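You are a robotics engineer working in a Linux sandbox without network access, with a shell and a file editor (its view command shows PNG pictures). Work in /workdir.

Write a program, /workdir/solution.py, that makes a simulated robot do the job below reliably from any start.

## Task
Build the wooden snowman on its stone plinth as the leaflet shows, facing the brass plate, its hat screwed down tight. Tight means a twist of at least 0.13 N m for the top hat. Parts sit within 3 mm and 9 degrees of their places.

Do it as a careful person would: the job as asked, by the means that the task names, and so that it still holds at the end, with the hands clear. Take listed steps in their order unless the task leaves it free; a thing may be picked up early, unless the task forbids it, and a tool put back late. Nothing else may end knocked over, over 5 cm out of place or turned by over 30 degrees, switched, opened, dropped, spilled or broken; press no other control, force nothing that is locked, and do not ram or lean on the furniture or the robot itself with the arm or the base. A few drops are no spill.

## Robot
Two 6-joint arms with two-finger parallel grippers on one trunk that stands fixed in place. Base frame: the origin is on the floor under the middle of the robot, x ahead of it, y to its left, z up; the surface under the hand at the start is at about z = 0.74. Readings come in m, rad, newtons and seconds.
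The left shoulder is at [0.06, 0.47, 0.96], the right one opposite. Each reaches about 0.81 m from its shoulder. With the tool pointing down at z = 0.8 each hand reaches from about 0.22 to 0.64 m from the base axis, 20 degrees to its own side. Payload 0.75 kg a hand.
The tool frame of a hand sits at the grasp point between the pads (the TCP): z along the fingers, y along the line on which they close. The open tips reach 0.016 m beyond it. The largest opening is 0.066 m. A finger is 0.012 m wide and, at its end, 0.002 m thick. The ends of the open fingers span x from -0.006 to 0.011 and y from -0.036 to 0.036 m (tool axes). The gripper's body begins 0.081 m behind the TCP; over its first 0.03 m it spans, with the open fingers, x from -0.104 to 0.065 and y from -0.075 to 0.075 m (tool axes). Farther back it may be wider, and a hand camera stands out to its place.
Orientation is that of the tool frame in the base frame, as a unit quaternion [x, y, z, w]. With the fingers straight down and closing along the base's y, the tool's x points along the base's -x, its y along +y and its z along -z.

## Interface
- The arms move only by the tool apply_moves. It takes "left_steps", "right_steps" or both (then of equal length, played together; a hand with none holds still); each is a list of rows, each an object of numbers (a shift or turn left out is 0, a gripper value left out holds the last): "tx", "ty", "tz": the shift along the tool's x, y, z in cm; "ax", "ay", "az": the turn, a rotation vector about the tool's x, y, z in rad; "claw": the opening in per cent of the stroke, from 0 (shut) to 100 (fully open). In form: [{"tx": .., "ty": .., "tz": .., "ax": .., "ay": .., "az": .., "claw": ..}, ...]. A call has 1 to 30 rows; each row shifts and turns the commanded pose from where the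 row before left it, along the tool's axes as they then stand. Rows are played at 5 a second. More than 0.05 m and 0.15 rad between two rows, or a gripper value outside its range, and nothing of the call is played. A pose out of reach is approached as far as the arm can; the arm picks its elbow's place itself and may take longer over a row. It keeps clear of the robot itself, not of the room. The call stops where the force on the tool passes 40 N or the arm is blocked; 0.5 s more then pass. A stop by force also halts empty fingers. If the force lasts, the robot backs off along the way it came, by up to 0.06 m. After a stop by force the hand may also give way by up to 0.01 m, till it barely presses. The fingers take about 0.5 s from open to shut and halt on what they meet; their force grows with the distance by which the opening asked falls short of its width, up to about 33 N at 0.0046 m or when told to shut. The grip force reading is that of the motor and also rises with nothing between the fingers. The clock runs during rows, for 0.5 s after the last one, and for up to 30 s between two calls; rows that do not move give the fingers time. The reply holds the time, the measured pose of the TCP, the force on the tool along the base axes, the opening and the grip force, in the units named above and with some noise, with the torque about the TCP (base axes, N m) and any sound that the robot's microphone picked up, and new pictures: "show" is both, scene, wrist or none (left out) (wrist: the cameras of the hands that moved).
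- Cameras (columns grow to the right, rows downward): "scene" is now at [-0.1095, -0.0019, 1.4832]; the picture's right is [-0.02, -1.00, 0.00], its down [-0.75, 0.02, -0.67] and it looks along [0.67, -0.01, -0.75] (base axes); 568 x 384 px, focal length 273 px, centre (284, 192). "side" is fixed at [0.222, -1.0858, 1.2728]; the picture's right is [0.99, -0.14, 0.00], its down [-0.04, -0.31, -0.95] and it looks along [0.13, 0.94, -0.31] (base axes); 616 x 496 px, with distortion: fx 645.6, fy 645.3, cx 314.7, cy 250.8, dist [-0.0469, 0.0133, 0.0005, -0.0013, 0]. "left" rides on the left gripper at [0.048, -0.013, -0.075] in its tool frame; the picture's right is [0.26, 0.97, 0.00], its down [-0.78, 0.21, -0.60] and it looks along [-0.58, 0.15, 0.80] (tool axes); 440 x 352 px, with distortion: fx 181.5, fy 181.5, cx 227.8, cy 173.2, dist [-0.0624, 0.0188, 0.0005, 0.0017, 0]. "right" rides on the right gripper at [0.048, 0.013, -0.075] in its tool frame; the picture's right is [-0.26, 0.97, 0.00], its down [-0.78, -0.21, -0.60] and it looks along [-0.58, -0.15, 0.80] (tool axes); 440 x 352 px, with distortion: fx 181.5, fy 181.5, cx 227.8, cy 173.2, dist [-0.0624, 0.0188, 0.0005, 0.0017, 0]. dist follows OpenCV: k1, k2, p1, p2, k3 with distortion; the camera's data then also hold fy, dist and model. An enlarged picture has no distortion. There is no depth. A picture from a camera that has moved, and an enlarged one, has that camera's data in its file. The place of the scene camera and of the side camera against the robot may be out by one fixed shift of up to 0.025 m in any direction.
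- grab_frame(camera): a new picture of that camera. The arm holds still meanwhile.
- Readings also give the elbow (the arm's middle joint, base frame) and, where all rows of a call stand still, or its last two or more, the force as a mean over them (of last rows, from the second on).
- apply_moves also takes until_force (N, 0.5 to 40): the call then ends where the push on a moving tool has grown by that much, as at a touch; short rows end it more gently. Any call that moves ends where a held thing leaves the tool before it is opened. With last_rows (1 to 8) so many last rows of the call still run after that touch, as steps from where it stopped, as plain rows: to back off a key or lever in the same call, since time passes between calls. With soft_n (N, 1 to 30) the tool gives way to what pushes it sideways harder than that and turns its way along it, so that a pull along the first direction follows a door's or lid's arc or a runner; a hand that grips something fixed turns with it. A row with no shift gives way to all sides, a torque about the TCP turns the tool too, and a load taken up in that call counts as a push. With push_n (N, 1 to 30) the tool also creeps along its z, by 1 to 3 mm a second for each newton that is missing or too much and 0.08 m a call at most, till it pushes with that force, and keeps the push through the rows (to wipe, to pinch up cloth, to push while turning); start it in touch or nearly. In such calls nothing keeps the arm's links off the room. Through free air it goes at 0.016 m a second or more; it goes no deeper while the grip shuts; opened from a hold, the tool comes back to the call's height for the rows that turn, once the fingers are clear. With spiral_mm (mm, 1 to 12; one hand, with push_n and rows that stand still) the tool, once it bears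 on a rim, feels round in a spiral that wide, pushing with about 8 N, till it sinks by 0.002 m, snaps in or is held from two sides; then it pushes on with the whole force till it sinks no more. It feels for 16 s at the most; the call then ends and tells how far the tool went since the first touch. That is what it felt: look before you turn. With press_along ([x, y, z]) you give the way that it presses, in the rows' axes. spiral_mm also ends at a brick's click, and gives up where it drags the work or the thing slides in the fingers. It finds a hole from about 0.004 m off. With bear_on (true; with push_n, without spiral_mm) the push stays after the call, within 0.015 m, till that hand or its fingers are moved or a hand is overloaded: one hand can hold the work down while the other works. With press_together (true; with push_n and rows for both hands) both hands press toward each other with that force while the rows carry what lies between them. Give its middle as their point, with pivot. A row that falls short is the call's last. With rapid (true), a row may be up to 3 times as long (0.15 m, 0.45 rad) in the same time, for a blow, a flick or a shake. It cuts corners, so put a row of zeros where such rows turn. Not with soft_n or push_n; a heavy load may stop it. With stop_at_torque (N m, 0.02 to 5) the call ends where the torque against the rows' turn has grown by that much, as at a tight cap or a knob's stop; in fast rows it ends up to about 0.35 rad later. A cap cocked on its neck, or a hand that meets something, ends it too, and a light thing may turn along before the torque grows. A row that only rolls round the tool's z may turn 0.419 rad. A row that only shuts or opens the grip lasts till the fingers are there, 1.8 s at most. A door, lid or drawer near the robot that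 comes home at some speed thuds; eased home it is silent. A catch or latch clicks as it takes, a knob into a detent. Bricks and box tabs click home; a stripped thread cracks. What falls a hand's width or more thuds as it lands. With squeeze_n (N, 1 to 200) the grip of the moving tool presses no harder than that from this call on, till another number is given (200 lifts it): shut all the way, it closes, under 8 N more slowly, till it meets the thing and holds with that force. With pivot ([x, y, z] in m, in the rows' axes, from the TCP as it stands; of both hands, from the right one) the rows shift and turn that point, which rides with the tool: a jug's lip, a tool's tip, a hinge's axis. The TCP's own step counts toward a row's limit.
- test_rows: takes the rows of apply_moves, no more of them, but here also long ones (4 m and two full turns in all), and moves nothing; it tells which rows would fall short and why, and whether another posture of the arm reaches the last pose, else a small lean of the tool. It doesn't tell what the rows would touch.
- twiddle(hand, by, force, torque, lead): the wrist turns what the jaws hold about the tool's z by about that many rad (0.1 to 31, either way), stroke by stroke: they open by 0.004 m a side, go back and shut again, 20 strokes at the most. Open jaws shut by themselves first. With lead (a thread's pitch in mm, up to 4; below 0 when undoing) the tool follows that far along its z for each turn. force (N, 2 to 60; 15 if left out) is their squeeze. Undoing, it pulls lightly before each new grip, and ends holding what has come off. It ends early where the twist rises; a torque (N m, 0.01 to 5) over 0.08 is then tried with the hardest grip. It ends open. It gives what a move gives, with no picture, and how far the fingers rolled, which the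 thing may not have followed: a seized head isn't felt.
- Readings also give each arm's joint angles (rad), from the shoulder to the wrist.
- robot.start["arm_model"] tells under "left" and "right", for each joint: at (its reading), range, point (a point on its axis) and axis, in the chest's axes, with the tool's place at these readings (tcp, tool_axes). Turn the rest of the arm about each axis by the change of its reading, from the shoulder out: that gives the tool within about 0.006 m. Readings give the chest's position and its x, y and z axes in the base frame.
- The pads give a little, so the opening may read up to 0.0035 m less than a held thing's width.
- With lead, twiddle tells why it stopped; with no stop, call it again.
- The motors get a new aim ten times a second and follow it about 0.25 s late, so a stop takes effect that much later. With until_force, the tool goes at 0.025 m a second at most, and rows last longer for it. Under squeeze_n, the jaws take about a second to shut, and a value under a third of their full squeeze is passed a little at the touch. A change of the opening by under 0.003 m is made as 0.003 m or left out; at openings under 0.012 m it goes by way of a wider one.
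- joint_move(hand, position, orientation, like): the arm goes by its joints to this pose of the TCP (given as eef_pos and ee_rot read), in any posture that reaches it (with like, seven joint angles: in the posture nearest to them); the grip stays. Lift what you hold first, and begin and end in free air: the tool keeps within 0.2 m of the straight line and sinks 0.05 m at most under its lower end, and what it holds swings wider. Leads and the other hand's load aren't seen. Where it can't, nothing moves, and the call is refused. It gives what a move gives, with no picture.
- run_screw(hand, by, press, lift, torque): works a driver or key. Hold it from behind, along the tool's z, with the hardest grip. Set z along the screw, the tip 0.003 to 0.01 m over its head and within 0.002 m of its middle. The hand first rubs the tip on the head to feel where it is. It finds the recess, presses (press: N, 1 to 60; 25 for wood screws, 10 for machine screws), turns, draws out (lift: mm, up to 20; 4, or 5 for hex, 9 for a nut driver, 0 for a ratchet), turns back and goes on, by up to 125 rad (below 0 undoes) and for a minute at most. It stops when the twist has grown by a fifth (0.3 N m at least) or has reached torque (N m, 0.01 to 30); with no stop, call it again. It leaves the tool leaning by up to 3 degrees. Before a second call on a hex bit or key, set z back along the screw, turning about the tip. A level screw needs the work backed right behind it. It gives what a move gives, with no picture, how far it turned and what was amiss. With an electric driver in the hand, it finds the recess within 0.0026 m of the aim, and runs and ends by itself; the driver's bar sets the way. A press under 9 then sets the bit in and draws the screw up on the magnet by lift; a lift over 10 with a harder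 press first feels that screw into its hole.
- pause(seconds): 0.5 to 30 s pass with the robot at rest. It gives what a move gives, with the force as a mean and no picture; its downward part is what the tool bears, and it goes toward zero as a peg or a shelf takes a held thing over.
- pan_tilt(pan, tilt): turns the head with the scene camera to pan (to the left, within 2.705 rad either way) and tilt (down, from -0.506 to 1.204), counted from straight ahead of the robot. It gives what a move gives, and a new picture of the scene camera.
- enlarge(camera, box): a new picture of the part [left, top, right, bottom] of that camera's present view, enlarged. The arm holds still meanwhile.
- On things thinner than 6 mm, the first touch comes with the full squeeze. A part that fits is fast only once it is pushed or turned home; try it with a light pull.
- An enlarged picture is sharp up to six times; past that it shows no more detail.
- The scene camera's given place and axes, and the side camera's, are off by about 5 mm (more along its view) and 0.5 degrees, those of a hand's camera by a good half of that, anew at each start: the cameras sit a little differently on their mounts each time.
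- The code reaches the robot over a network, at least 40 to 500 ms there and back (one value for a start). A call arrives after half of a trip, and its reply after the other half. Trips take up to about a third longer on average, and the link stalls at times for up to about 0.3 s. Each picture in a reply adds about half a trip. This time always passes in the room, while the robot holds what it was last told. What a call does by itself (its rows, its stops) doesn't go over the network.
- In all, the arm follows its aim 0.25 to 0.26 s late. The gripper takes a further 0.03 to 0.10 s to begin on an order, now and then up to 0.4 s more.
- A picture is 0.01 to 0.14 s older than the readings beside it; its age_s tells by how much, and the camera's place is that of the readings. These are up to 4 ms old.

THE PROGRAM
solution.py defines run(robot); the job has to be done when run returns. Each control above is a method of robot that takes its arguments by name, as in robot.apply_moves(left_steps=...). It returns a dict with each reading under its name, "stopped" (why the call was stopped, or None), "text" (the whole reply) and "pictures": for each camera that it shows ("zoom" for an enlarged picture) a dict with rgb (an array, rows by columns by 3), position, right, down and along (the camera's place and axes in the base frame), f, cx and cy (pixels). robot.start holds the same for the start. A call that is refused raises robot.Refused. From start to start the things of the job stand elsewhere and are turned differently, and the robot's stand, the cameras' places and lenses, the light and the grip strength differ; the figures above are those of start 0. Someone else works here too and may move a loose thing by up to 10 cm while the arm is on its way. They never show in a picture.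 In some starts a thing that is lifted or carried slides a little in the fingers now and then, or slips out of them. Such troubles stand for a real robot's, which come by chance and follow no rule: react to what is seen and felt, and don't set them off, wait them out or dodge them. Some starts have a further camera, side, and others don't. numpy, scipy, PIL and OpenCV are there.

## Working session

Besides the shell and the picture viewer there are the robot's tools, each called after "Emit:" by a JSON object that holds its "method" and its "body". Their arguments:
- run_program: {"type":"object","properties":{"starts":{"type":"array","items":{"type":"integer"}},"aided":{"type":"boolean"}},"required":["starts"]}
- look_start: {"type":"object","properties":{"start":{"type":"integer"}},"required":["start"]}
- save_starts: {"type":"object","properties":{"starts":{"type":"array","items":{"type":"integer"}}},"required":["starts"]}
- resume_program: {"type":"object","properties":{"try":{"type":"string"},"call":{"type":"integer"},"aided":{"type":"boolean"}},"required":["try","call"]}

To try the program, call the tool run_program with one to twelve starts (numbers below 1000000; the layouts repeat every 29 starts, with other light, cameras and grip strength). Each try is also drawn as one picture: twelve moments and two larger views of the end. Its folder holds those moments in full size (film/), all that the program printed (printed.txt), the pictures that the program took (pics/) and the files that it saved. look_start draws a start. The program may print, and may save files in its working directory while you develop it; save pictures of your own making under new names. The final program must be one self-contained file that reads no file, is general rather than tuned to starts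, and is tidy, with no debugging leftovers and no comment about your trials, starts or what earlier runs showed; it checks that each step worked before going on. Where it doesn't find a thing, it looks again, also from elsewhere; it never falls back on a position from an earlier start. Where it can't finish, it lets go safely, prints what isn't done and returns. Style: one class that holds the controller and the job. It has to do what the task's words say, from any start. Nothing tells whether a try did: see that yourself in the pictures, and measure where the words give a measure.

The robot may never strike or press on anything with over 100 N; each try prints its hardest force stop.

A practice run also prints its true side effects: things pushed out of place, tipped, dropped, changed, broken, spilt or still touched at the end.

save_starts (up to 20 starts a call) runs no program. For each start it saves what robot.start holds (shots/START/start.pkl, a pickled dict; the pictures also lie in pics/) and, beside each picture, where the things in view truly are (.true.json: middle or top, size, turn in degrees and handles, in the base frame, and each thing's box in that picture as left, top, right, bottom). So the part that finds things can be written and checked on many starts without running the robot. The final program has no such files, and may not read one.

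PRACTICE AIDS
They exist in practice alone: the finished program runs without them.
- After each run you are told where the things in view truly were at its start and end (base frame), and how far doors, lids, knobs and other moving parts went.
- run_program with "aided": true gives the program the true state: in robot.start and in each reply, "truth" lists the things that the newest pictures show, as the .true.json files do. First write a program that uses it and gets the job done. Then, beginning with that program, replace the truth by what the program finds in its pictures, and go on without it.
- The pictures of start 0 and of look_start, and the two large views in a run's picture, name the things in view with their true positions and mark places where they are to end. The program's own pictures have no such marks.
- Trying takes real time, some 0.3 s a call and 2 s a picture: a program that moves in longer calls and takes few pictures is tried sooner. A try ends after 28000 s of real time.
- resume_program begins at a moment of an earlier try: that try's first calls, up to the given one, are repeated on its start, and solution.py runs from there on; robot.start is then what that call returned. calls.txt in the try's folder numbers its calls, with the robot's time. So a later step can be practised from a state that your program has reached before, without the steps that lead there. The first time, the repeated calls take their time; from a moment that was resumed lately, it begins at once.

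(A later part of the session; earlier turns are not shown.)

View /workdir/runs/002_start0/film.png

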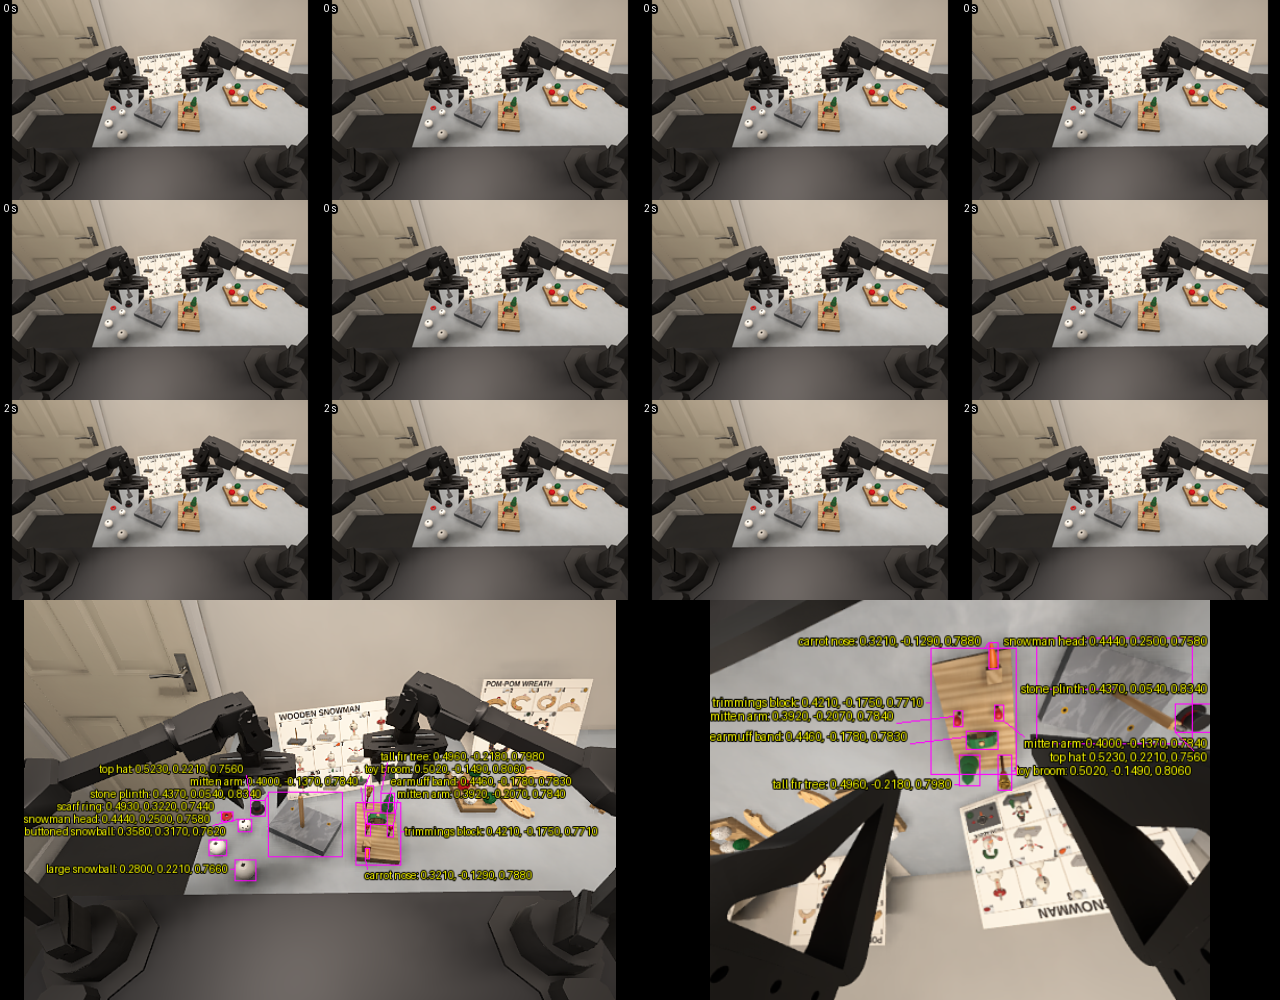

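View /workdir/runs/002_start0/pics/001_zoom.png

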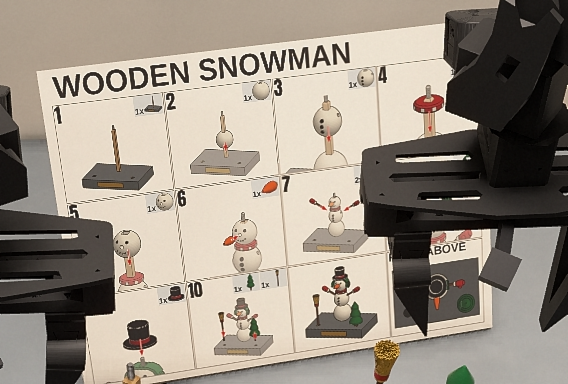

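View /workdir/runs/002_start0/pics/002_zoom.png

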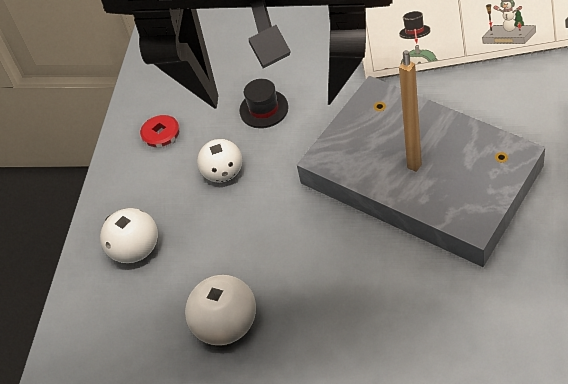

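View /workdir/runs/002_start0/pics/004_zoom.png

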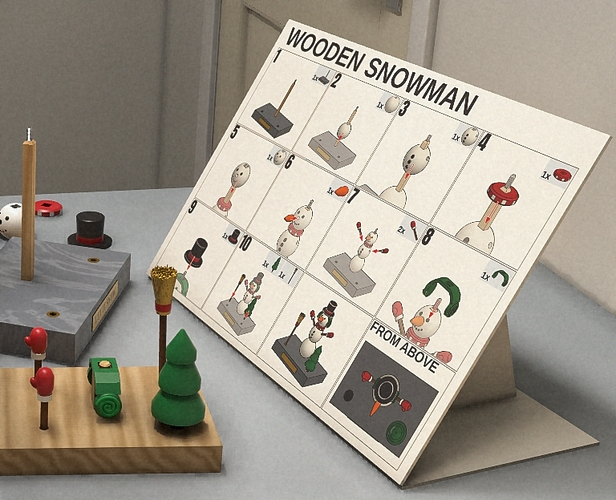

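View /workdir/runs/002_start0/pics/005_zoom.png

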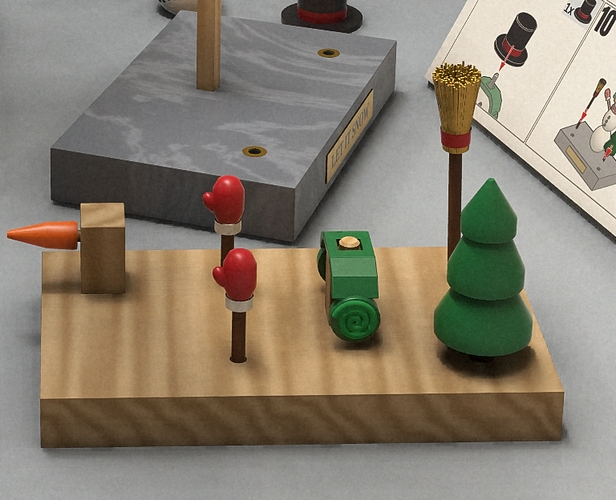

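View /workdir/runs/002_start0/pics/006_zoom.png

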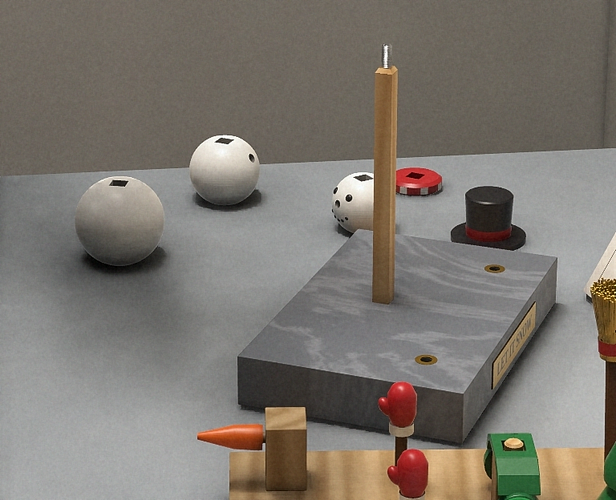

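```bash
cd /workdir; cat > t1.py <<'E'
import json,glob,pickle,numpy as np,cv2
for s in range(20):
    T={}
    for c in ['scene','side','left','right']:
        try: d=json.load(open(f'shots/{s}/pics/000_{c}.true.json'))
        except: continue
        for t in d['things']:
            T[(t['name'],tuple(t['centre']))]=t
    print('start',s)
    print('   '+'; '.join(f"{t['name']} {t['centre']} {t['yaw']:.0f}" for t in T.values() if t['name'] in ('stone plinth','trimmings block','large snowball') or True))
ims=[cv2.imread(f'shots/{s}/pics/000_scene.png')[60:320,100:500] for s in range(20)]
M=np.vstack([np.hstack(ims[i*4:i*4+4]) for i in range(5)])
cv2.imwrite('m.png',M)
E
python3 t1.py
```

```text
start 0
   stone plinth [0.437, 0.054, 0.834] 61; large snowball [0.28, 0.221, 0.766] -107; buttoned snowball [0.358, 0.317, 0.762] 147; snowman head [0.444, 0.25, 0.758] -66; scarf ring [0.493, 0.322, 0.744] 54; earmuff band [0.446, -0.178, 0.783] -96; carrot nose [0.321, -0.129, 0.788] -96; mitten arm [0.4, -0.137, 0.784] -96; mitten arm [0.392, -0.207, 0.784] -96; toy broom [0.502, -0.149, 0.806] -96; tall fir tree [0.496, -0.218, 0.798] -96; top hat [0.523, 0.221, 0.756] -116; trimmings block [0.421, -0.175, 0.771] -96
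start 1
   stone plinth [0.416, -0.114, 0.834] -176; large snowball [0.333, 0.01, 0.766] 178; buttoned snowball [0.365, 0.085, 0.762] -81; snowman head [0.329, 0.209, 0.758] 9; scarf ring [0.399, 0.188, 0.744] 123; earmuff band [0.446, -0.31, 0.783] -81; carrot nose [0.312, -0.297, 0.788] -81; mitten arm [0.39, -0.284, 0.784] -81; mitten arm [0.401, -0.353, 0.784] -81; toy broom [0.492, -0.268, 0.806] -81; tall fir tree [0.505, -0.336, 0.798] -81; top hat [0.496, 0.06, 0.756] 51; trimmings block [0.42, -0.314, 0.771] -81; leaflet [0.683, -0.089, 0.873] -94
start 2
   stone plinth [0.405, 0.121, 0.834] -94; large snowball [0.275, 0.191, 0.766] -101; buttoned snowball [0.369, 0.37, 0.762] 13; snowman head [0.474, 0.282, 0.758] 48; scarf ring [0.372, 0.294, 0.744] -160; earmuff band [0.362, -0.137, 0.783] -95; carrot nose [0.235, -0.092, 0.788] -95; mitten arm [0.314, -0.098, 0.784] -95; mitten arm [0.308, -0.168, 0.784] -95; toy broom [0.416, -0.108, 0.806] -95; tall fir tree [0.413, -0.177, 0.798] -95; top hat [0.54, 0.183, 0.756] -75; trimmings block [0.336, -0.135, 0.771] -95; leaflet [0.707, 0.136, 0.873] -92
start 3
   stone plinth [0.304, 0.054, 0.834] -107; large snowball [0.369, 0.303, 0.766] 71; buttoned snowball [0.474, 0.246, 0.762] -30; snowman head [0.468, 0.166, 0.758] 30; scarf ring [0.332, 0.214, 0.744] -99; earmuff band [0.383, -0.178, 0.783] -106; carrot nose [0.267, -0.109, 0.788] -106; mitten arm [0.343, -0.13, 0.784] -106; mitten arm [0.324, -0.198, 0.784] -106; toy broom [0.442, -0.159, 0.806] -106; tall fir tree [0.425, -0.226, 0.798] -106; top hat [0.241, 0.249, 0.756] 83; trimmings block [0.358, -0.171, 0.771] -106; leaflet [0.625, -0.026, 0.873] -94; big white pom-pom [0.48, -0.507, 0.778] -90; big red pom-pom [0.545, -0.507, 0.778] -90
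start 4
   stone plinth [0.393, -0.097, 0.834] -92; large snowball [0.269, 0.088, 0.766] -85; buttoned snowball [0.524, 0.168, 0.762] 121; snowman head [0.419, 0.177, 0.758] -11; scarf ring [0.538, -0.035, 0.744] -170; earmuff band [0.403, -0.289, 0.783] -86; carrot nose [0.271, -0.262, 0.788] -86; mitten arm [0.35, -0.257, 0.784] -86; mitten arm [0.354, -0.327, 0.784] -86; toy broom [0.453, -0.252, 0.806] -86; tall fir tree [0.459, -0.321, 0.798] -86; top hat [0.347, 0.089, 0.756] -84; trimmings block [0.377, -0.291, 0.771] -86; big white pom-pom [0.53, -0.657, 0.778] -90; leaflet [0.725, -0.125, 0.873] -102; big red pom-pom [0.595, -0.657, 0.778] -90
start 5
   stone plinth [0.387, 0.125, 0.834] -82; large snowball [0.417, 0.283, 0.766] 93; buttoned snowball [0.265, 0.359, 0.762] -91; snowman head [0.532, 0.084, 0.758] 82; scarf ring [0.278, 0.287, 0.744] 105; earmuff band [0.363, -0.113, 0.783] -86; carrot nose [0.23, -0.088, 0.788] -86; mitten arm [0.309, -0.082, 0.784] -86; mitten arm [0.314, -0.152, 0.784] -86; toy broom [0.412, -0.075, 0.806] -86; tall fir tree [0.419, -0.144, 0.798] -86; top hat [0.58, 0.381, 0.756] -91; trimmings block [0.337, -0.115, 0.771] -86
start 6
   stone plinth [0.358, 0.1, 0.834] -93; large snowball [0.574, 0.369, 0.766] -8; buttoned snowball [0.317, 0.273, 0.762] -177; snowman head [0.505, 0.128, 0.758] -53; scarf ring [0.444, 0.368, 0.744] 175; earmuff band [0.432, -0.093, 0.783] -92; carrot nose [0.303, -0.053, 0.788] -92; mitten arm [0.383, -0.056, 0.784] -92; mitten arm [0.38, -0.126, 0.784] -92; toy broom [0.485, -0.061, 0.806] -92; tall fir tree [0.485, -0.13, 0.798] -92; top hat [0.475, 0.295, 0.756] 135; trimmings block [0.406, -0.092, 0.771] -92; leaflet [0.706, 0.09, 0.873] -102
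start 7
   stone plinth [0.423, 0.073, 0.834] -85; large snowball [0.334, 0.248, 0.766] 17; buttoned snowball [0.506, 0.253, 0.762] 26; snowman head [0.562, 0.14, 0.758] 57; scarf ring [0.515, 0.345, 0.744] -85; earmuff band [0.464, -0.185, 0.783] -75; carrot nose [0.329, -0.185, 0.788] -75; mitten arm [0.406, -0.164, 0.784] -75; mitten arm [0.424, -0.232, 0.784] -75; toy broom [0.506, -0.139, 0.806] -75; tall fir tree [0.526, -0.205, 0.798] -75; top hat [0.578, 0.02, 0.756] 125; trimmings block [0.439, -0.192, 0.771] -75; leaflet [0.758, 0.104, 0.873] -89
start 8
   stone plinth [0.38, 0.004, 0.834] -95; large snowball [0.53, 0.086, 0.766] 96; buttoned snowball [0.281, 0.258, 0.762] -157; snowman head [0.432, 0.276, 0.758] -5; scarf ring [0.363, 0.207, 0.744] -68; earmuff band [0.437, -0.24, 0.783] -106; carrot nose [0.321, -0.17, 0.788] -106; mitten arm [0.397, -0.192, 0.784] -106; mitten arm [0.378, -0.259, 0.784] -106; toy broom [0.496, -0.221, 0.806] -106; tall fir tree [0.479, -0.288, 0.798] -106; top hat [0.511, 0.186, 0.756] 107; trimmings block [0.412, -0.233, 0.771] -106
start 9
   stone plinth [0.363, 0.113, 0.834] -76; large snowball [0.415, 0.4, 0.766] -172; buttoned snowball [0.282, 0.383, 0.762] -9; snowman head [0.516, 0.189, 0.758] -17; scarf ring [0.415, 0.276, 0.744] 92; earmuff band [0.389, -0.107, 0.783] -70; carrot nose [0.255, -0.118, 0.788] -70; mitten arm [0.329, -0.091, 0.784] -70; mitten arm [0.353, -0.157, 0.784] -70; toy broom [0.426, -0.057, 0.806] -70; tall fir tree [0.452, -0.121, 0.798] -70; top hat [0.622, 0.255, 0.756] 131; trimmings block [0.365, -0.115, 0.771] -70
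start 10
   stone plinth [0.298, 0.054, 0.834] -105; large snowball [0.276, 0.224, 0.766] -86; buttoned snowball [0.261, 0.333, 0.762] 74; snowman head [0.476, 0.304, 0.758] -137; scarf ring [0.457, 0.21, 0.744] 2; earmuff band [0.384, -0.161, 0.783] -90; carrot nose [0.254, -0.126, 0.788] -90; mitten arm [0.333, -0.126, 0.784] -90; mitten arm [0.333, -0.196, 0.784] -90; toy broom [0.436, -0.127, 0.806] -90; tall fir tree [0.438, -0.196, 0.798] -90; top hat [0.366, 0.227, 0.756] 108; trimmings block [0.358, -0.161, 0.771] -90; leaflet [0.642, 0.124, 0.873] -96
start 11
   stone plinth [0.429, 0.042, 0.834] -96; large snowball [0.445, 0.217, 0.766] 98; buttoned snowball [0.353, 0.224, 0.762] 76; snowman head [0.586, 0.227, 0.758] -113; scarf ring [0.464, 0.317, 0.744] -92; earmuff band [0.447, -0.157, 0.783] -81; carrot nose [0.312, -0.144, 0.788] -80; mitten arm [0.391, -0.131, 0.784] -81; mitten arm [0.402, -0.2, 0.784] -81; toy broom [0.492, -0.115, 0.806] -80; tall fir tree [0.506, -0.183, 0.798] -81; top hat [0.553, -0.013, 0.756] -111; trimmings block [0.421, -0.161, 0.771] -81
start 12
   stone plinth [0.371, 0.11, 0.834] -5; large snowball [0.327, 0.265, 0.766] -44; buttoned snowball [0.427, 0.328, 0.762] 64; snowman head [0.548, 0.11, 0.758] -66; scarf ring [0.512, 0.33, 0.744] -143; earmuff band [0.376, -0.07, 0.783] -88; carrot nose [0.244, -0.04, 0.788] -88; mitten arm [0.324, -0.037, 0.784] -88; mitten arm [0.327, -0.107, 0.784] -88; toy broom [0.426, -0.033, 0.806] -88; tall fir tree [0.431, -0.102, 0.798] -88; top hat [0.535, 0.237, 0.756] 113; trimmings block [0.35, -0.071, 0.771] -88; big white pom-pom [0.53, -0.457, 0.778] -90; big red pom-pom [0.595, -0.457, 0.778] -90; leaflet [0.72, 0.106, 0.873] -97
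start 13
   stone plinth [0.366, -0.08, 0.834] 179; large snowball [0.318, 0.103, 0.766] 33; buttoned snowball [0.431, 0.08, 0.762] -127; snowman head [0.368, 0.198, 0.758] -70; scarf ring [0.524, 0.134, 0.744] -11; earmuff band [0.447, -0.309, 0.783] -76; carrot nose [0.312, -0.306, 0.788] -76; mitten arm [0.389, -0.287, 0.784] -76; mitten arm [0.406, -0.355, 0.784] -76; toy broom [0.49, -0.264, 0.806] -76; tall fir tree [0.508, -0.331, 0.798] -76; top hat [0.522, -0.015, 0.756] -54; trimmings block [0.422, -0.315, 0.771] -76; leaflet [0.676, -0.057, 0.873] -89
start 14
   stone plinth [0.397, 0.069, 0.834] -177; large snowball [0.378, 0.252, 0.766] 24; buttoned snowball [0.425, 0.37, 0.762] 93; snowman head [0.564, 0.226, 0.758] 110; scarf ring [0.464, 0.297, 0.744] 58; earmuff band [0.354, -0.105, 0.783] -95; carrot nose [0.227, -0.058, 0.788] -95; mitten arm [0.306, -0.065, 0.784] -95; mitten arm [0.3, -0.135, 0.784] -95; toy broom [0.409, -0.075, 0.806] -95; tall fir tree [0.405, -0.144, 0.798] -95; top hat [0.545, 0.315, 0.756] 83; trimmings block [0.328, -0.102, 0.771] -95
start 15
   stone plinth [0.436, 0.05, 0.834] -108; large snowball [0.35, 0.256, 0.766] -53; buttoned snowball [0.582, 0.274, 0.762] 159; snowman head [0.594, 0.178, 0.758] 135; scarf ring [0.439, 0.239, 0.744] 151; earmuff band [0.417, -0.153, 0.783] -86; carrot nose [0.284, -0.128, 0.788] -86; mitten arm [0.363, -0.122, 0.784] -86; mitten arm [0.368, -0.192, 0.784] -86; toy broom [0.466, -0.115, 0.806] -86; tall fir tree [0.473, -0.184, 0.798] -86; top hat [0.563, -0.13, 0.756] -5; trimmings block [0.391, -0.155, 0.771] -86
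start 16
   stone plinth [0.415, 0.049, 0.834] -7; large snowball [0.535, 0.27, 0.766] -134; buttoned snowball [0.257, 0.202, 0.762] -10; snowman head [0.429, 0.222, 0.758] -130; scarf ring [0.531, 0.169, 0.744] 177; earmuff band [0.39, -0.175, 0.783] -103; carrot nose [0.27, -0.112, 0.788] -103; mitten arm [0.347, -0.13, 0.784] -103; mitten arm [0.332, -0.198, 0.784] -103; toy broom [0.448, -0.153, 0.806] -103; tall fir tree [0.435, -0.221, 0.798] -103; top hat [0.336, 0.207, 0.756] -5; trimmings block [0.364, -0.169, 0.771] -103; leaflet [0.712, 0.064, 0.873] -95
start 17
   stone plinth [0.456, 0.063, 0.834] 11; large snowball [0.397, 0.211, 0.766] -62; buttoned snowball [0.565, 0.266, 0.762] 41; snowman head [0.474, 0.211, 0.758] 4; scarf ring [0.485, 0.308, 0.744] 146; earmuff band [0.429, -0.161, 0.783] -103; carrot nose [0.31, -0.097, 0.788] -103; mitten arm [0.387, -0.115, 0.784] -103; mitten arm [0.371, -0.183, 0.784] -103; toy broom [0.487, -0.14, 0.806] -103; tall fir tree [0.473, -0.208, 0.798] -103; top hat [0.385, 0.304, 0.756] 117; trimmings block [0.403, -0.155, 0.771] -103
start 18
   stone plinth [0.393, -0.001, 0.834] -89; large snowball [0.525, 0.195, 0.766] 121; buttoned snowball [0.549, 0.06, 0.762] 151; snowman head [0.337, 0.18, 0.758] -31; scarf ring [0.64, 0.261, 0.744] -132; earmuff band [0.464, -0.234, 0.783] -103; carrot nose [0.345, -0.17, 0.788] -103; mitten arm [0.422, -0.188, 0.784] -103; mitten arm [0.407, -0.256, 0.784] -103; toy broom [0.523, -0.212, 0.806] -103; tall fir tree [0.509, -0.28, 0.798] -103; top hat [0.384, 0.271, 0.756] -110; trimmings block [0.439, -0.228, 0.771] -103
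start 19
   stone plinth [0.388, 0.102, 0.834] -86; large snowball [0.356, 0.268, 0.766] -108; buttoned snowball [0.342, 0.376, 0.762] 121; snowman head [0.537, 0.199, 0.758] 165; scarf ring [0.435, 0.39, 0.744] -107; earmuff band [0.377, -0.141, 0.783] -99; carrot nose [0.254, -0.087, 0.788] -99; mitten arm [0.332, -0.099, 0.784] -99; mitten arm [0.321, -0.168, 0.784] -99; toy broom [0.433, -0.116, 0.806] -99; tall fir tree [0.425, -0.184, 0.798] -99; top hat [0.484, 0.284, 0.756] -39; trimmings block [0.351, -0.137, 0.771] -99; leaflet [0.685, 0.162, 0.873] -88
```

View /workdir/m.png

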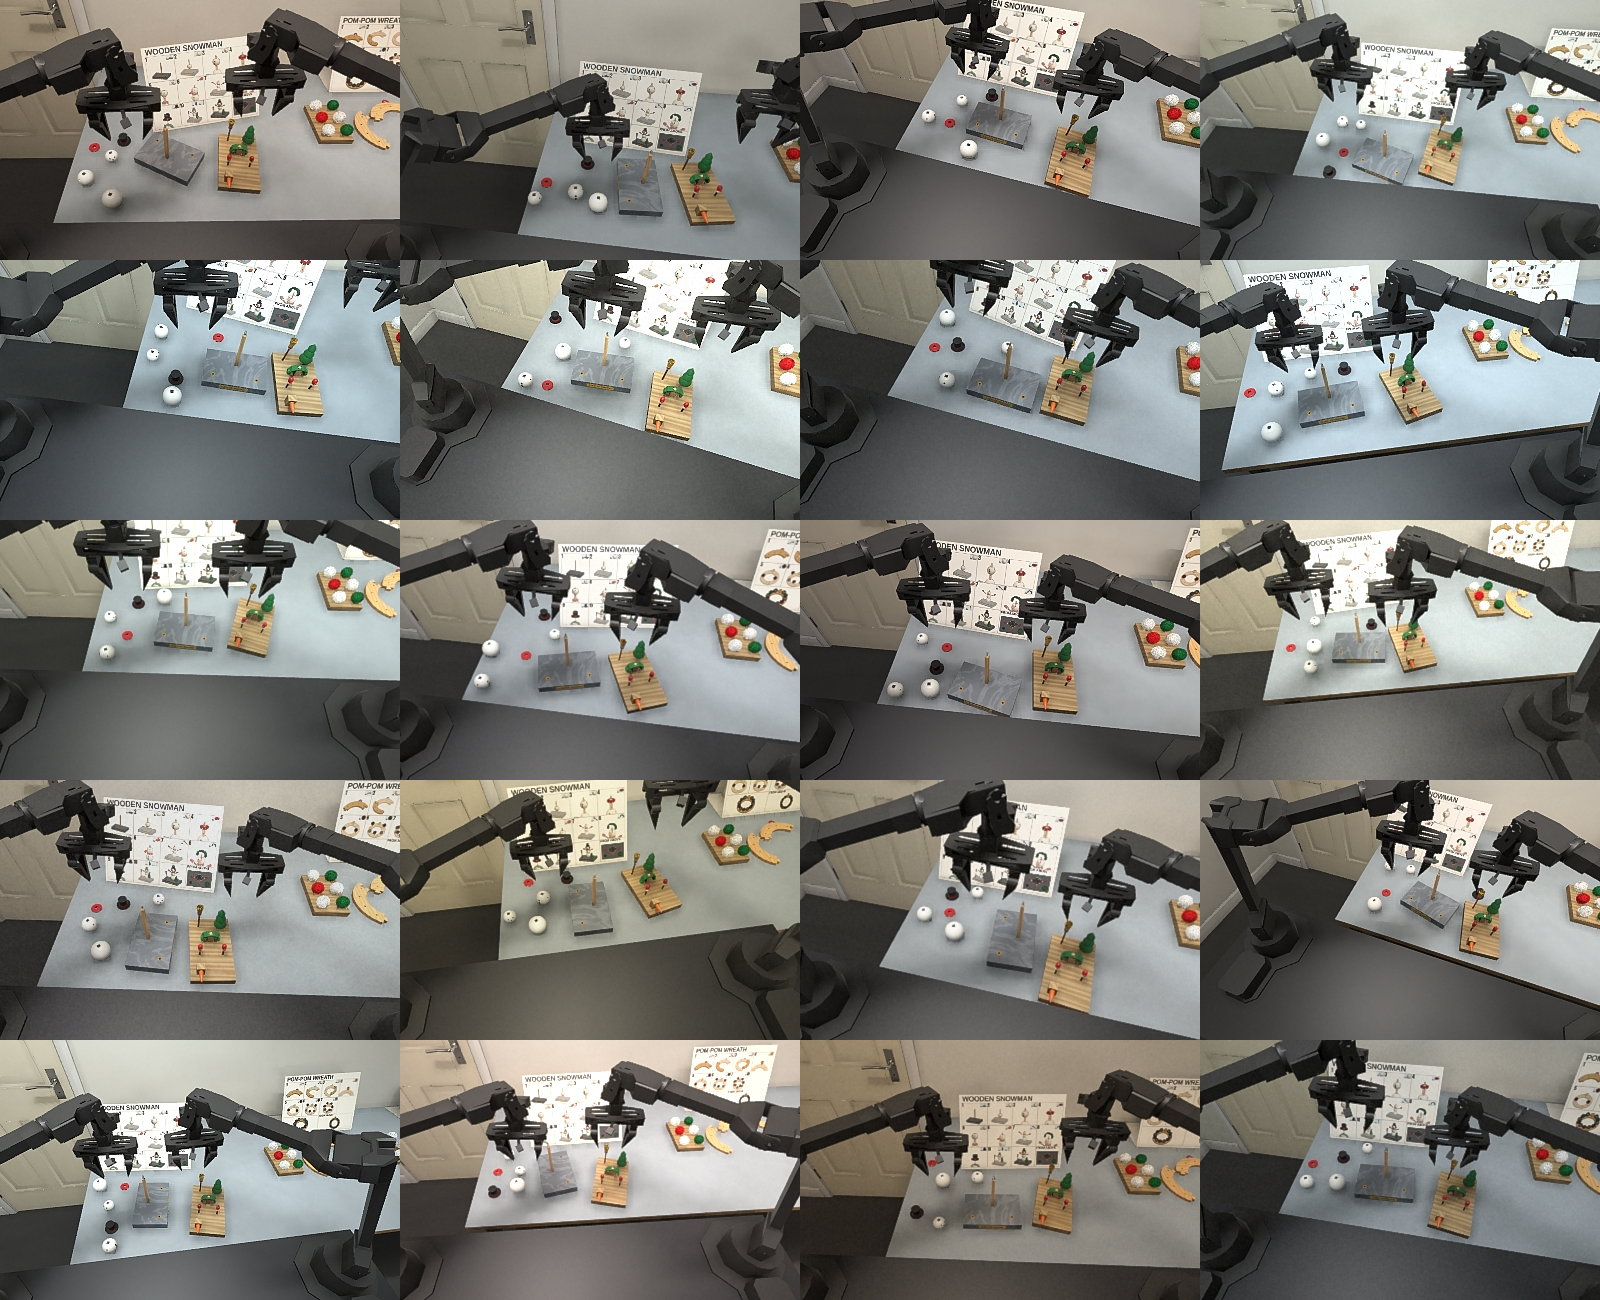

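```bash
cd /workdir; cat > solution.py <<'E'
import numpy as np
def run(robot):
    r=robot.apply_moves(left_steps=[{'ty':2}]*8, right_steps=[{'ty':-2}]*8)
    print(r['text'])
    r=robot.apply_moves(left_steps=[{}]*3, right_steps=[{}]*3)
    print(r['text'])
    r=robot.grab_frame(camera='scene')
    print(r['text'])
    for cam,boxes in (('side',[[450,180,540,255],[520,200,616,280],[430,240,520,315],[500,260,600,340],[410,290,500,370],[470,320,570,410]]),):
        for b in boxes:
            r=robot.enlarge(camera=cam, box=b)
            print(r['text'][-200:], {k:(v if k!='rgb' else v.shape) for k,v in r['pictures']['zoom'].items()})
    for b in [[240,100,335,164],[290,95,385,159],[245,135,340,199],[290,130,385,194]]:
        r=robot.enlarge(camera='scene', box=b)
E
```

```text
(no output)
```

Emit:
{"method": "run_program", "body": {"starts": [0]}}

```text
start 0: the program ran to its end; ended at 8 s after 13 calls; force stops 0; side effects: none; picture: runs/003_start0/film.png
truly, at the start (base frame, m): stone plinth middle [0.437, 0.054, 0.834], turned 61.0 degrees; large snowball middle [0.28, 0.221, 0.766], turned -107.0 degrees; buttoned snowball middle [0.358, 0.317, 0.762], turned 147.0 degrees; snowman head middle [0.444, 0.25, 0.758], turned -66.0 degrees; scarf ring middle [0.493, 0.322, 0.744], turned 54.0 degrees; earmuff band middle [0.446, -0.178, 0.783], turned -96.0 degrees; carrot nose middle [0.321, -0.129, 0.788], turned -96.0 degrees; mitten arm middle [0.4, -0.137, 0.784], turned -96.0 degrees; mitten arm middle [0.392, -0.207, 0.784], turned -96.0 degrees; toy broom middle [0.502, -0.149, 0.806], turned -96.0 degrees; tall fir tree middle [0.496, -0.218, 0.798], turned -96.0 degrees; top hat middle [0.523, 0.221, 0.756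], turned -116.0 degrees; trimmings block middle [0.421, -0.175, 0.771], turned -96.0 degrees
truly, at the end (base frame, m): stone plinth middle [0.437, 0.054, 0.834], turned 61.0 degrees; large snowball middle [0.28, 0.221, 0.766], turned -107.0 degrees; buttoned snowball middle [0.358, 0.317, 0.762], turned 147.0 degrees; snowman head middle [0.444, 0.25, 0.758], turned -66.0 degrees; scarf ring middle [0.493, 0.322, 0.744], turned 54.0 degrees; earmuff band middle [0.446, -0.178, 0.783], turned -96.0 degrees; carrot nose middle [0.321, -0.129, 0.788], turned -96.0 degrees; mitten arm middle [0.4, -0.137, 0.784], turned -96.0 degrees; mitten arm middle [0.392, -0.207, 0.784], turned -96.0 degrees; toy broom middle [0.502, -0.149, 0.806], turned -96.0 degrees; tall fir tree middle [0.496, -0.218, 0.798], turned -96.0 degrees; top hat middle [0.523, 0.221, 0.756], turned -116.0 degrees; trimmings block middle [0.421, -0.175, 0.771], turned -96.0 degrees; big white pom-pom middle [0.53, -0.507, 0.778], turned -90.0 degrees; big green pom-pom middle [0.53, -0.573, 0.778], turned -90.0 degrees; big red pom-pom middle [0.595, -0.507, 0.778], turned -90.0 degrees
ft_elbow: [0.0442, 0.4839, 1.2652]
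right_eef_pos: [0.3171, -0.3174, 1.0837]
right_ee_rot: [0.0, 1.0, -0.004, -0.008]
right_force: [12.6, 9.4, 8.0]
right_mean force: [12.77, 8.77, 8.43]
right_wrist_torque: [-0.33, 0.31, -0.01]
right_grip_width: 0.0659
right_gripper_force: 0.0
right_joint angles: [0.536, -0.185, 0.0, 1.696, 0.002, 1.649, 0.534]
right_elbow: [0.0629, -0.468, 1.266]
left joints allow a turn about the tool's z of: [3.665, -2.269]
right joints allow a turn about the tool's z of: [2.443, -3.491]
chest position: [0.0002, -0.0001, 0.9601]
chest axes: [[1.0, 0.0, 0.0], [0.0, 1.0, 0.0], [0.0, 0.0, 1.0]]
head pan, tilt: [-0.019, 0.843]
taken
6.62 times; it has an f, cx and cy of its own {'position': array([ 0.222 , -1.0858,  1.2728]), 'right': array([ 0.9899, -0.1418,  0.    ]), 'down': array([-0.0445, -0.3107, -0.9495]), 'along': array([ 0.1347,  0.9399, -0.3139]), 'f': 4275.7, 'cx': -893.2, 'cy': 472.7, 'age_s': 0.071, 'rgb': (500, 616, 3)}
6.18 times; it has an f, cx and cy of its own {'position': array([ 0.222 , -1.0858,  1.2728]), 'right': array([ 0.9899, -0.1418,  0.    ]), 'down': array([-0.0445, -0.3107, -0.9495]), 'along': array([ 0.1347,  0.9399, -0.3139]), 'f': 3992.9, 'cx': -1274.0, 'cy': 318.4, 'age_s': 0.099, 'rgb': (500, 616, 3)}
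6.64 times; it has an f, cx and cy of its own {'position': array([ 0.222 , -1.0858,  1.2728]), 'right': array([ 0.9899, -0.1418,  0.    ]), 'down': array([-0.0445, -0.3107, -0.9495]), 'along': array([ 0.1347,  0.9399, -0.3139]), 'f': 4285.1, 'cx': -761.0, 'cy': 72.0, 'age_s': 0.096, 'rgb': (500, 616, 3)}
6.02 times; it has an f, cx and cy of its own {'position': array([ 0.222 , -1.0858,  1.2728]), 'right': array([ 0.9899, -0.1418,  0.    ]), 'down': array([-0.0445, -0.3107, -0.9495]), 'along': array([ 0.1347,  0.9399, -0.3139]), 'f': 3886.6, 'cx': -1121.4, 'cy': -48.8, 'age_s': 0.068, 'rgb': (500, 616, 3)}
6.20 times; it has an f, cx and cy of its own {'position': array([ 0.222 , -1.0858,  1.2728]), 'right': array([ 0.9899, -0.1418,  0.    ]), 'down': array([-0.0445, -0.3107, -0.9495]), 'along': array([ 0.1347,  0.9399, -0.3139]), 'f': 4005.4, 'cx': -566.8, 'cy': -243.9, 'age_s': 0.075, 'rgb': (500, 616, 3)}
5.47 times; it has an f, cx and cy of its own {'position': array([ 0.222 , -1.0858,  1.2728]), 'right': array([ 0.9899, -0.1418,  0.    ]), 'down': array([-0.0445, -0.3107, -0.9495]), 'along': array([ 0.1347,  0.9399, -0.3139]), 'f': 3533.1, 'cx': -825.3, 'cy': -380.3, 'age_s': 0.073, 'rgb': (500, 616, 3)}
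```

Emit:
{"method": "look_start", "body": {"start": 2}}

```text
time: 0.0
left_eef_pos: [0.3723, 0.1909, 1.0104]
left_ee_rot: [0.001, 1.0, 0.004, -0.005]
left_force: [1.1, 0.4, 1.0]
left_wrist_torque: [-0.05, -0.02, 0.03]
left_grip_width: 0.066
left_gripper_force: 0.0
left_joint angles: [0.73, 0.218, 0.0, 1.452, 0.0, 1.485, 0.728]
left_elbow: [0.1519, 0.3881, 1.24]
right_eef_pos: [0.3432, -0.0859, 0.9702]
right_ee_rot: [0.0, 1.0, -0.006, -0.003]
right_force: [0.3, 0.7, 0.6]
right_wrist_torque: [-0.02, 0.02, 0.02]
right_grip_width: 0.066
right_gripper_force: 0.0
right_joint angles: [0.935, 0.442, 0.0, 1.248, -0.002, 1.464, 0.935]
right_elbow: [0.1679, -0.323, 1.2058]
chest position: [0.0, -0.0001, 0.96]
chest axes: [[1.0, 0.0, 0.0], [0.0, 1.0, 0.0], [0.0, 0.0, 1.0]]
head pan, tilt: [0.269, 0.958]
pictures: runs/004_start2/pics/000_scene.png, runs/004_start2/pics/000_right.png, runs/004_start2/pics/000_left.png, runs/004_start2/pics/000_side.png
```

```bash
cd /workdir; head -60 runs/003_start0/printed.txt | cut -c1-200; cat > mont.py <<'E'
import sys,cv2,numpy as np
def mont(files,out,cols=3,w=None):
    ims=[cv2.imread(f) if isinstance(f,str) else f for f in files]
    if w: ims=[cv2.resize(i,(w,int(i.shape[0]*w/i.shape[1])),interpolation=cv2.INTER_AREA) for i in ims]
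    H=max(i.shape[0] for i in ims);W=max(i.shape[1] for i in ims)
    rows=(len(ims)+cols-1)//cols
    M=np.zeros((rows*H,cols*W,3),np.uint8)
    for k,i in enumerate(ims):
        r,c=divmod(k,cols);M[r*H:r*H+i.shape[0],c*W:c*W+i.shape[1]]=i
        if isinstance(files[k],str): cv2.putText(M,files[k].split('/')[-1][:-4],(c*W+3,r*H+14),0,0.5,(255,0,255),1)
    cv2.imwrite(out,M)
if __name__=='__main__':
    a=sys.argv[1:]
    cols=int(a[0]); w=int(a[1]) or None
    mont(a[2:],'/workdir/m.png',cols,w)
E
ls runs/003_start0/pics/*zoom.png; python3 mont.py 2 0 $(ls runs/003_start0/pics/*zoom.png | head -6); cp m.png m2.png;  python3 mont.py 2 0 $(ls runs/003_start0/pics/*zoom.png | tail -4)
```

```text
time: 2.2
left_eef_pos: [0.2635, 0.284, 1.076]
left_ee_rot: [0.0, 1.0, 0.006, -0.006]
left_force: [10.7, -10.5, 7.1]
left_wrist_torque: [0.21, 0.05, 0.03]
left_grip_width: 0.0659
left_gripper_force: 0.0
left_joint angles: [0.742, -0.264, 0.0, 1.799, 0.0, 1.623, 0.74]
left_elbow: [0.0448, 0.4839, 1.265]
right_eef_pos: [0.3174, -0.3167, 1.0841]
right_ee_rot: [-0.001, 1.0, -0.004, -0.008]
right_force: [13.8, 9.1, 9.4]
right_wrist_torque: [-0.3, 0.35, -0.04]
right_grip_width: 0.0659
right_gripper_force: 0.1
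right_joint angles: [0.538, -0.183, 0.0, 1.695, 0.002, 1.649, 0.536]
right_elbow: [0.0629, -0.468, 1.266]
left joints allow a turn about the tool's z of: [3.665, -2.269]
right joints allow a turn about the tool's z of: [2.443, -3.491]
chest position: [0.0002, -0.0001, 0.9601]
chest axes: [[1.0, 0.0, 0.0], [0.0, 1.0, 0.0], [0.0, 0.0, 1.0]]
head pan, tilt: [-0.019, 0.843]
time: 3.6
left_eef_pos: [0.2633, 0.2846, 1.0756]
left_ee_rot: [-0.001, 1.0, 0.006, -0.006]
left_force: [9.8, -10.7, 6.3]
left_mean force: [10.26, -10.87, 7.34]
left_wrist_torque: [0.2, 0.07, 0.06]
left_grip_width: 0.0659
left_gripper_force: 0.0
left_joint angles: [0.74, -0.265, 0.0, 1.801, 0.0, 1.623, 0.74]
left_elbow: [0.0442, 0.4839, 1.2652]
right_eef_pos: [0.3171, -0.3174, 1.0837]
right_ee_rot: [0.0, 1.0, -0.004, -0.008]
right_force: [12.6, 9.4, 8.0]
right_mean force: [12.77, 8.77, 8.43]
right_wrist_torque: [-0.33, 0.31, -0.01]
right_grip_width: 0.0659
right_gripper_force: 0.0
right_joint angles: [0.536, -0.185, 0.0, 1.696, 0.002, 1.649, 0.534]
right_elbow: [0.0629, -0.468, 1.266]
left joints allow a turn about the tool's z of: [3.665, -2.269]
right joints allow a turn about the tool's z of: [2.443, -3.491]
chest position: [0.0002, -0.0001, 0.9601]
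chest axes: [[1.0, 0.0, 0.0], [0.0, 1.0, 0.0], [0.0, 0.0, 1.0]]
head pan, tilt: [-0.019, 0.843]
taken
6.62 times; it has an f, cx and cy of its own {'position': array([ 0.222 , -1.0858,  1.2728]), 'right': array([ 0.9899, -0.1418,  0.    ]), 'down': array([-0.0445, -0.3107, -0.9495]), 'along': array([
6.18 times; it has an f, cx and cy of its own {'position': array([ 0.222 , -1.0858,  1.2728]), 'right': array([ 0.9899, -0.1418,  0.    ]), 'down': array([-0.0445, -0.3107, -0.9495]), 'along': array([
6.64 times; it has an f, cx and cy of its own {'position': array([ 0.222 , -1.0858,  1.2728]), 'right': array([ 0.9899, -0.1418,  0.    ]), 'down': array([-0.0445, -0.3107, -0.9495]), 'along': array([
6.02 times; it has an f, cx and cy of its own {'position': array([ 0.222 , -1.0858,  1.2728]), 'right': array([ 0.9899, -0.1418,  0.    ]), 'down': array([-0.0445, -0.3107, -0.9495]), 'along': array([
6.20 times; it has an f, cx and cy of its own {'position': array([ 0.222 , -1.0858,  1.2728]), 'right': array([ 0.9899, -0.1418,  0.    ]), 'down': array([-0.0445, -0.3107, -0.9495]), 'along': array([
5.47 times; it has an f, cx and cy of its own {'position': array([ 0.222 , -1.0858,  1.2728]), 'right': array([ 0.9899, -0.1418,  0.    ]), 'down': array([-0.0445, -0.3107, -0.9495]), 'along': array([
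runs/003_start0/pics/004_zoom.png
runs/003_start0/pics/005_zoom.png
runs/003_start0/pics/006_zoom.png
runs/003_start0/pics/007_zoom.png
runs/003_start0/pics/008_zoom.png
runs/003_start0/pics/009_zoom.png
runs/003_start0/pics/010_zoom.png
runs/003_start0/pics/011_zoom.png
runs/003_start0/pics/012_zoom.png
runs/003_start0/pics/013_zoom.png
```

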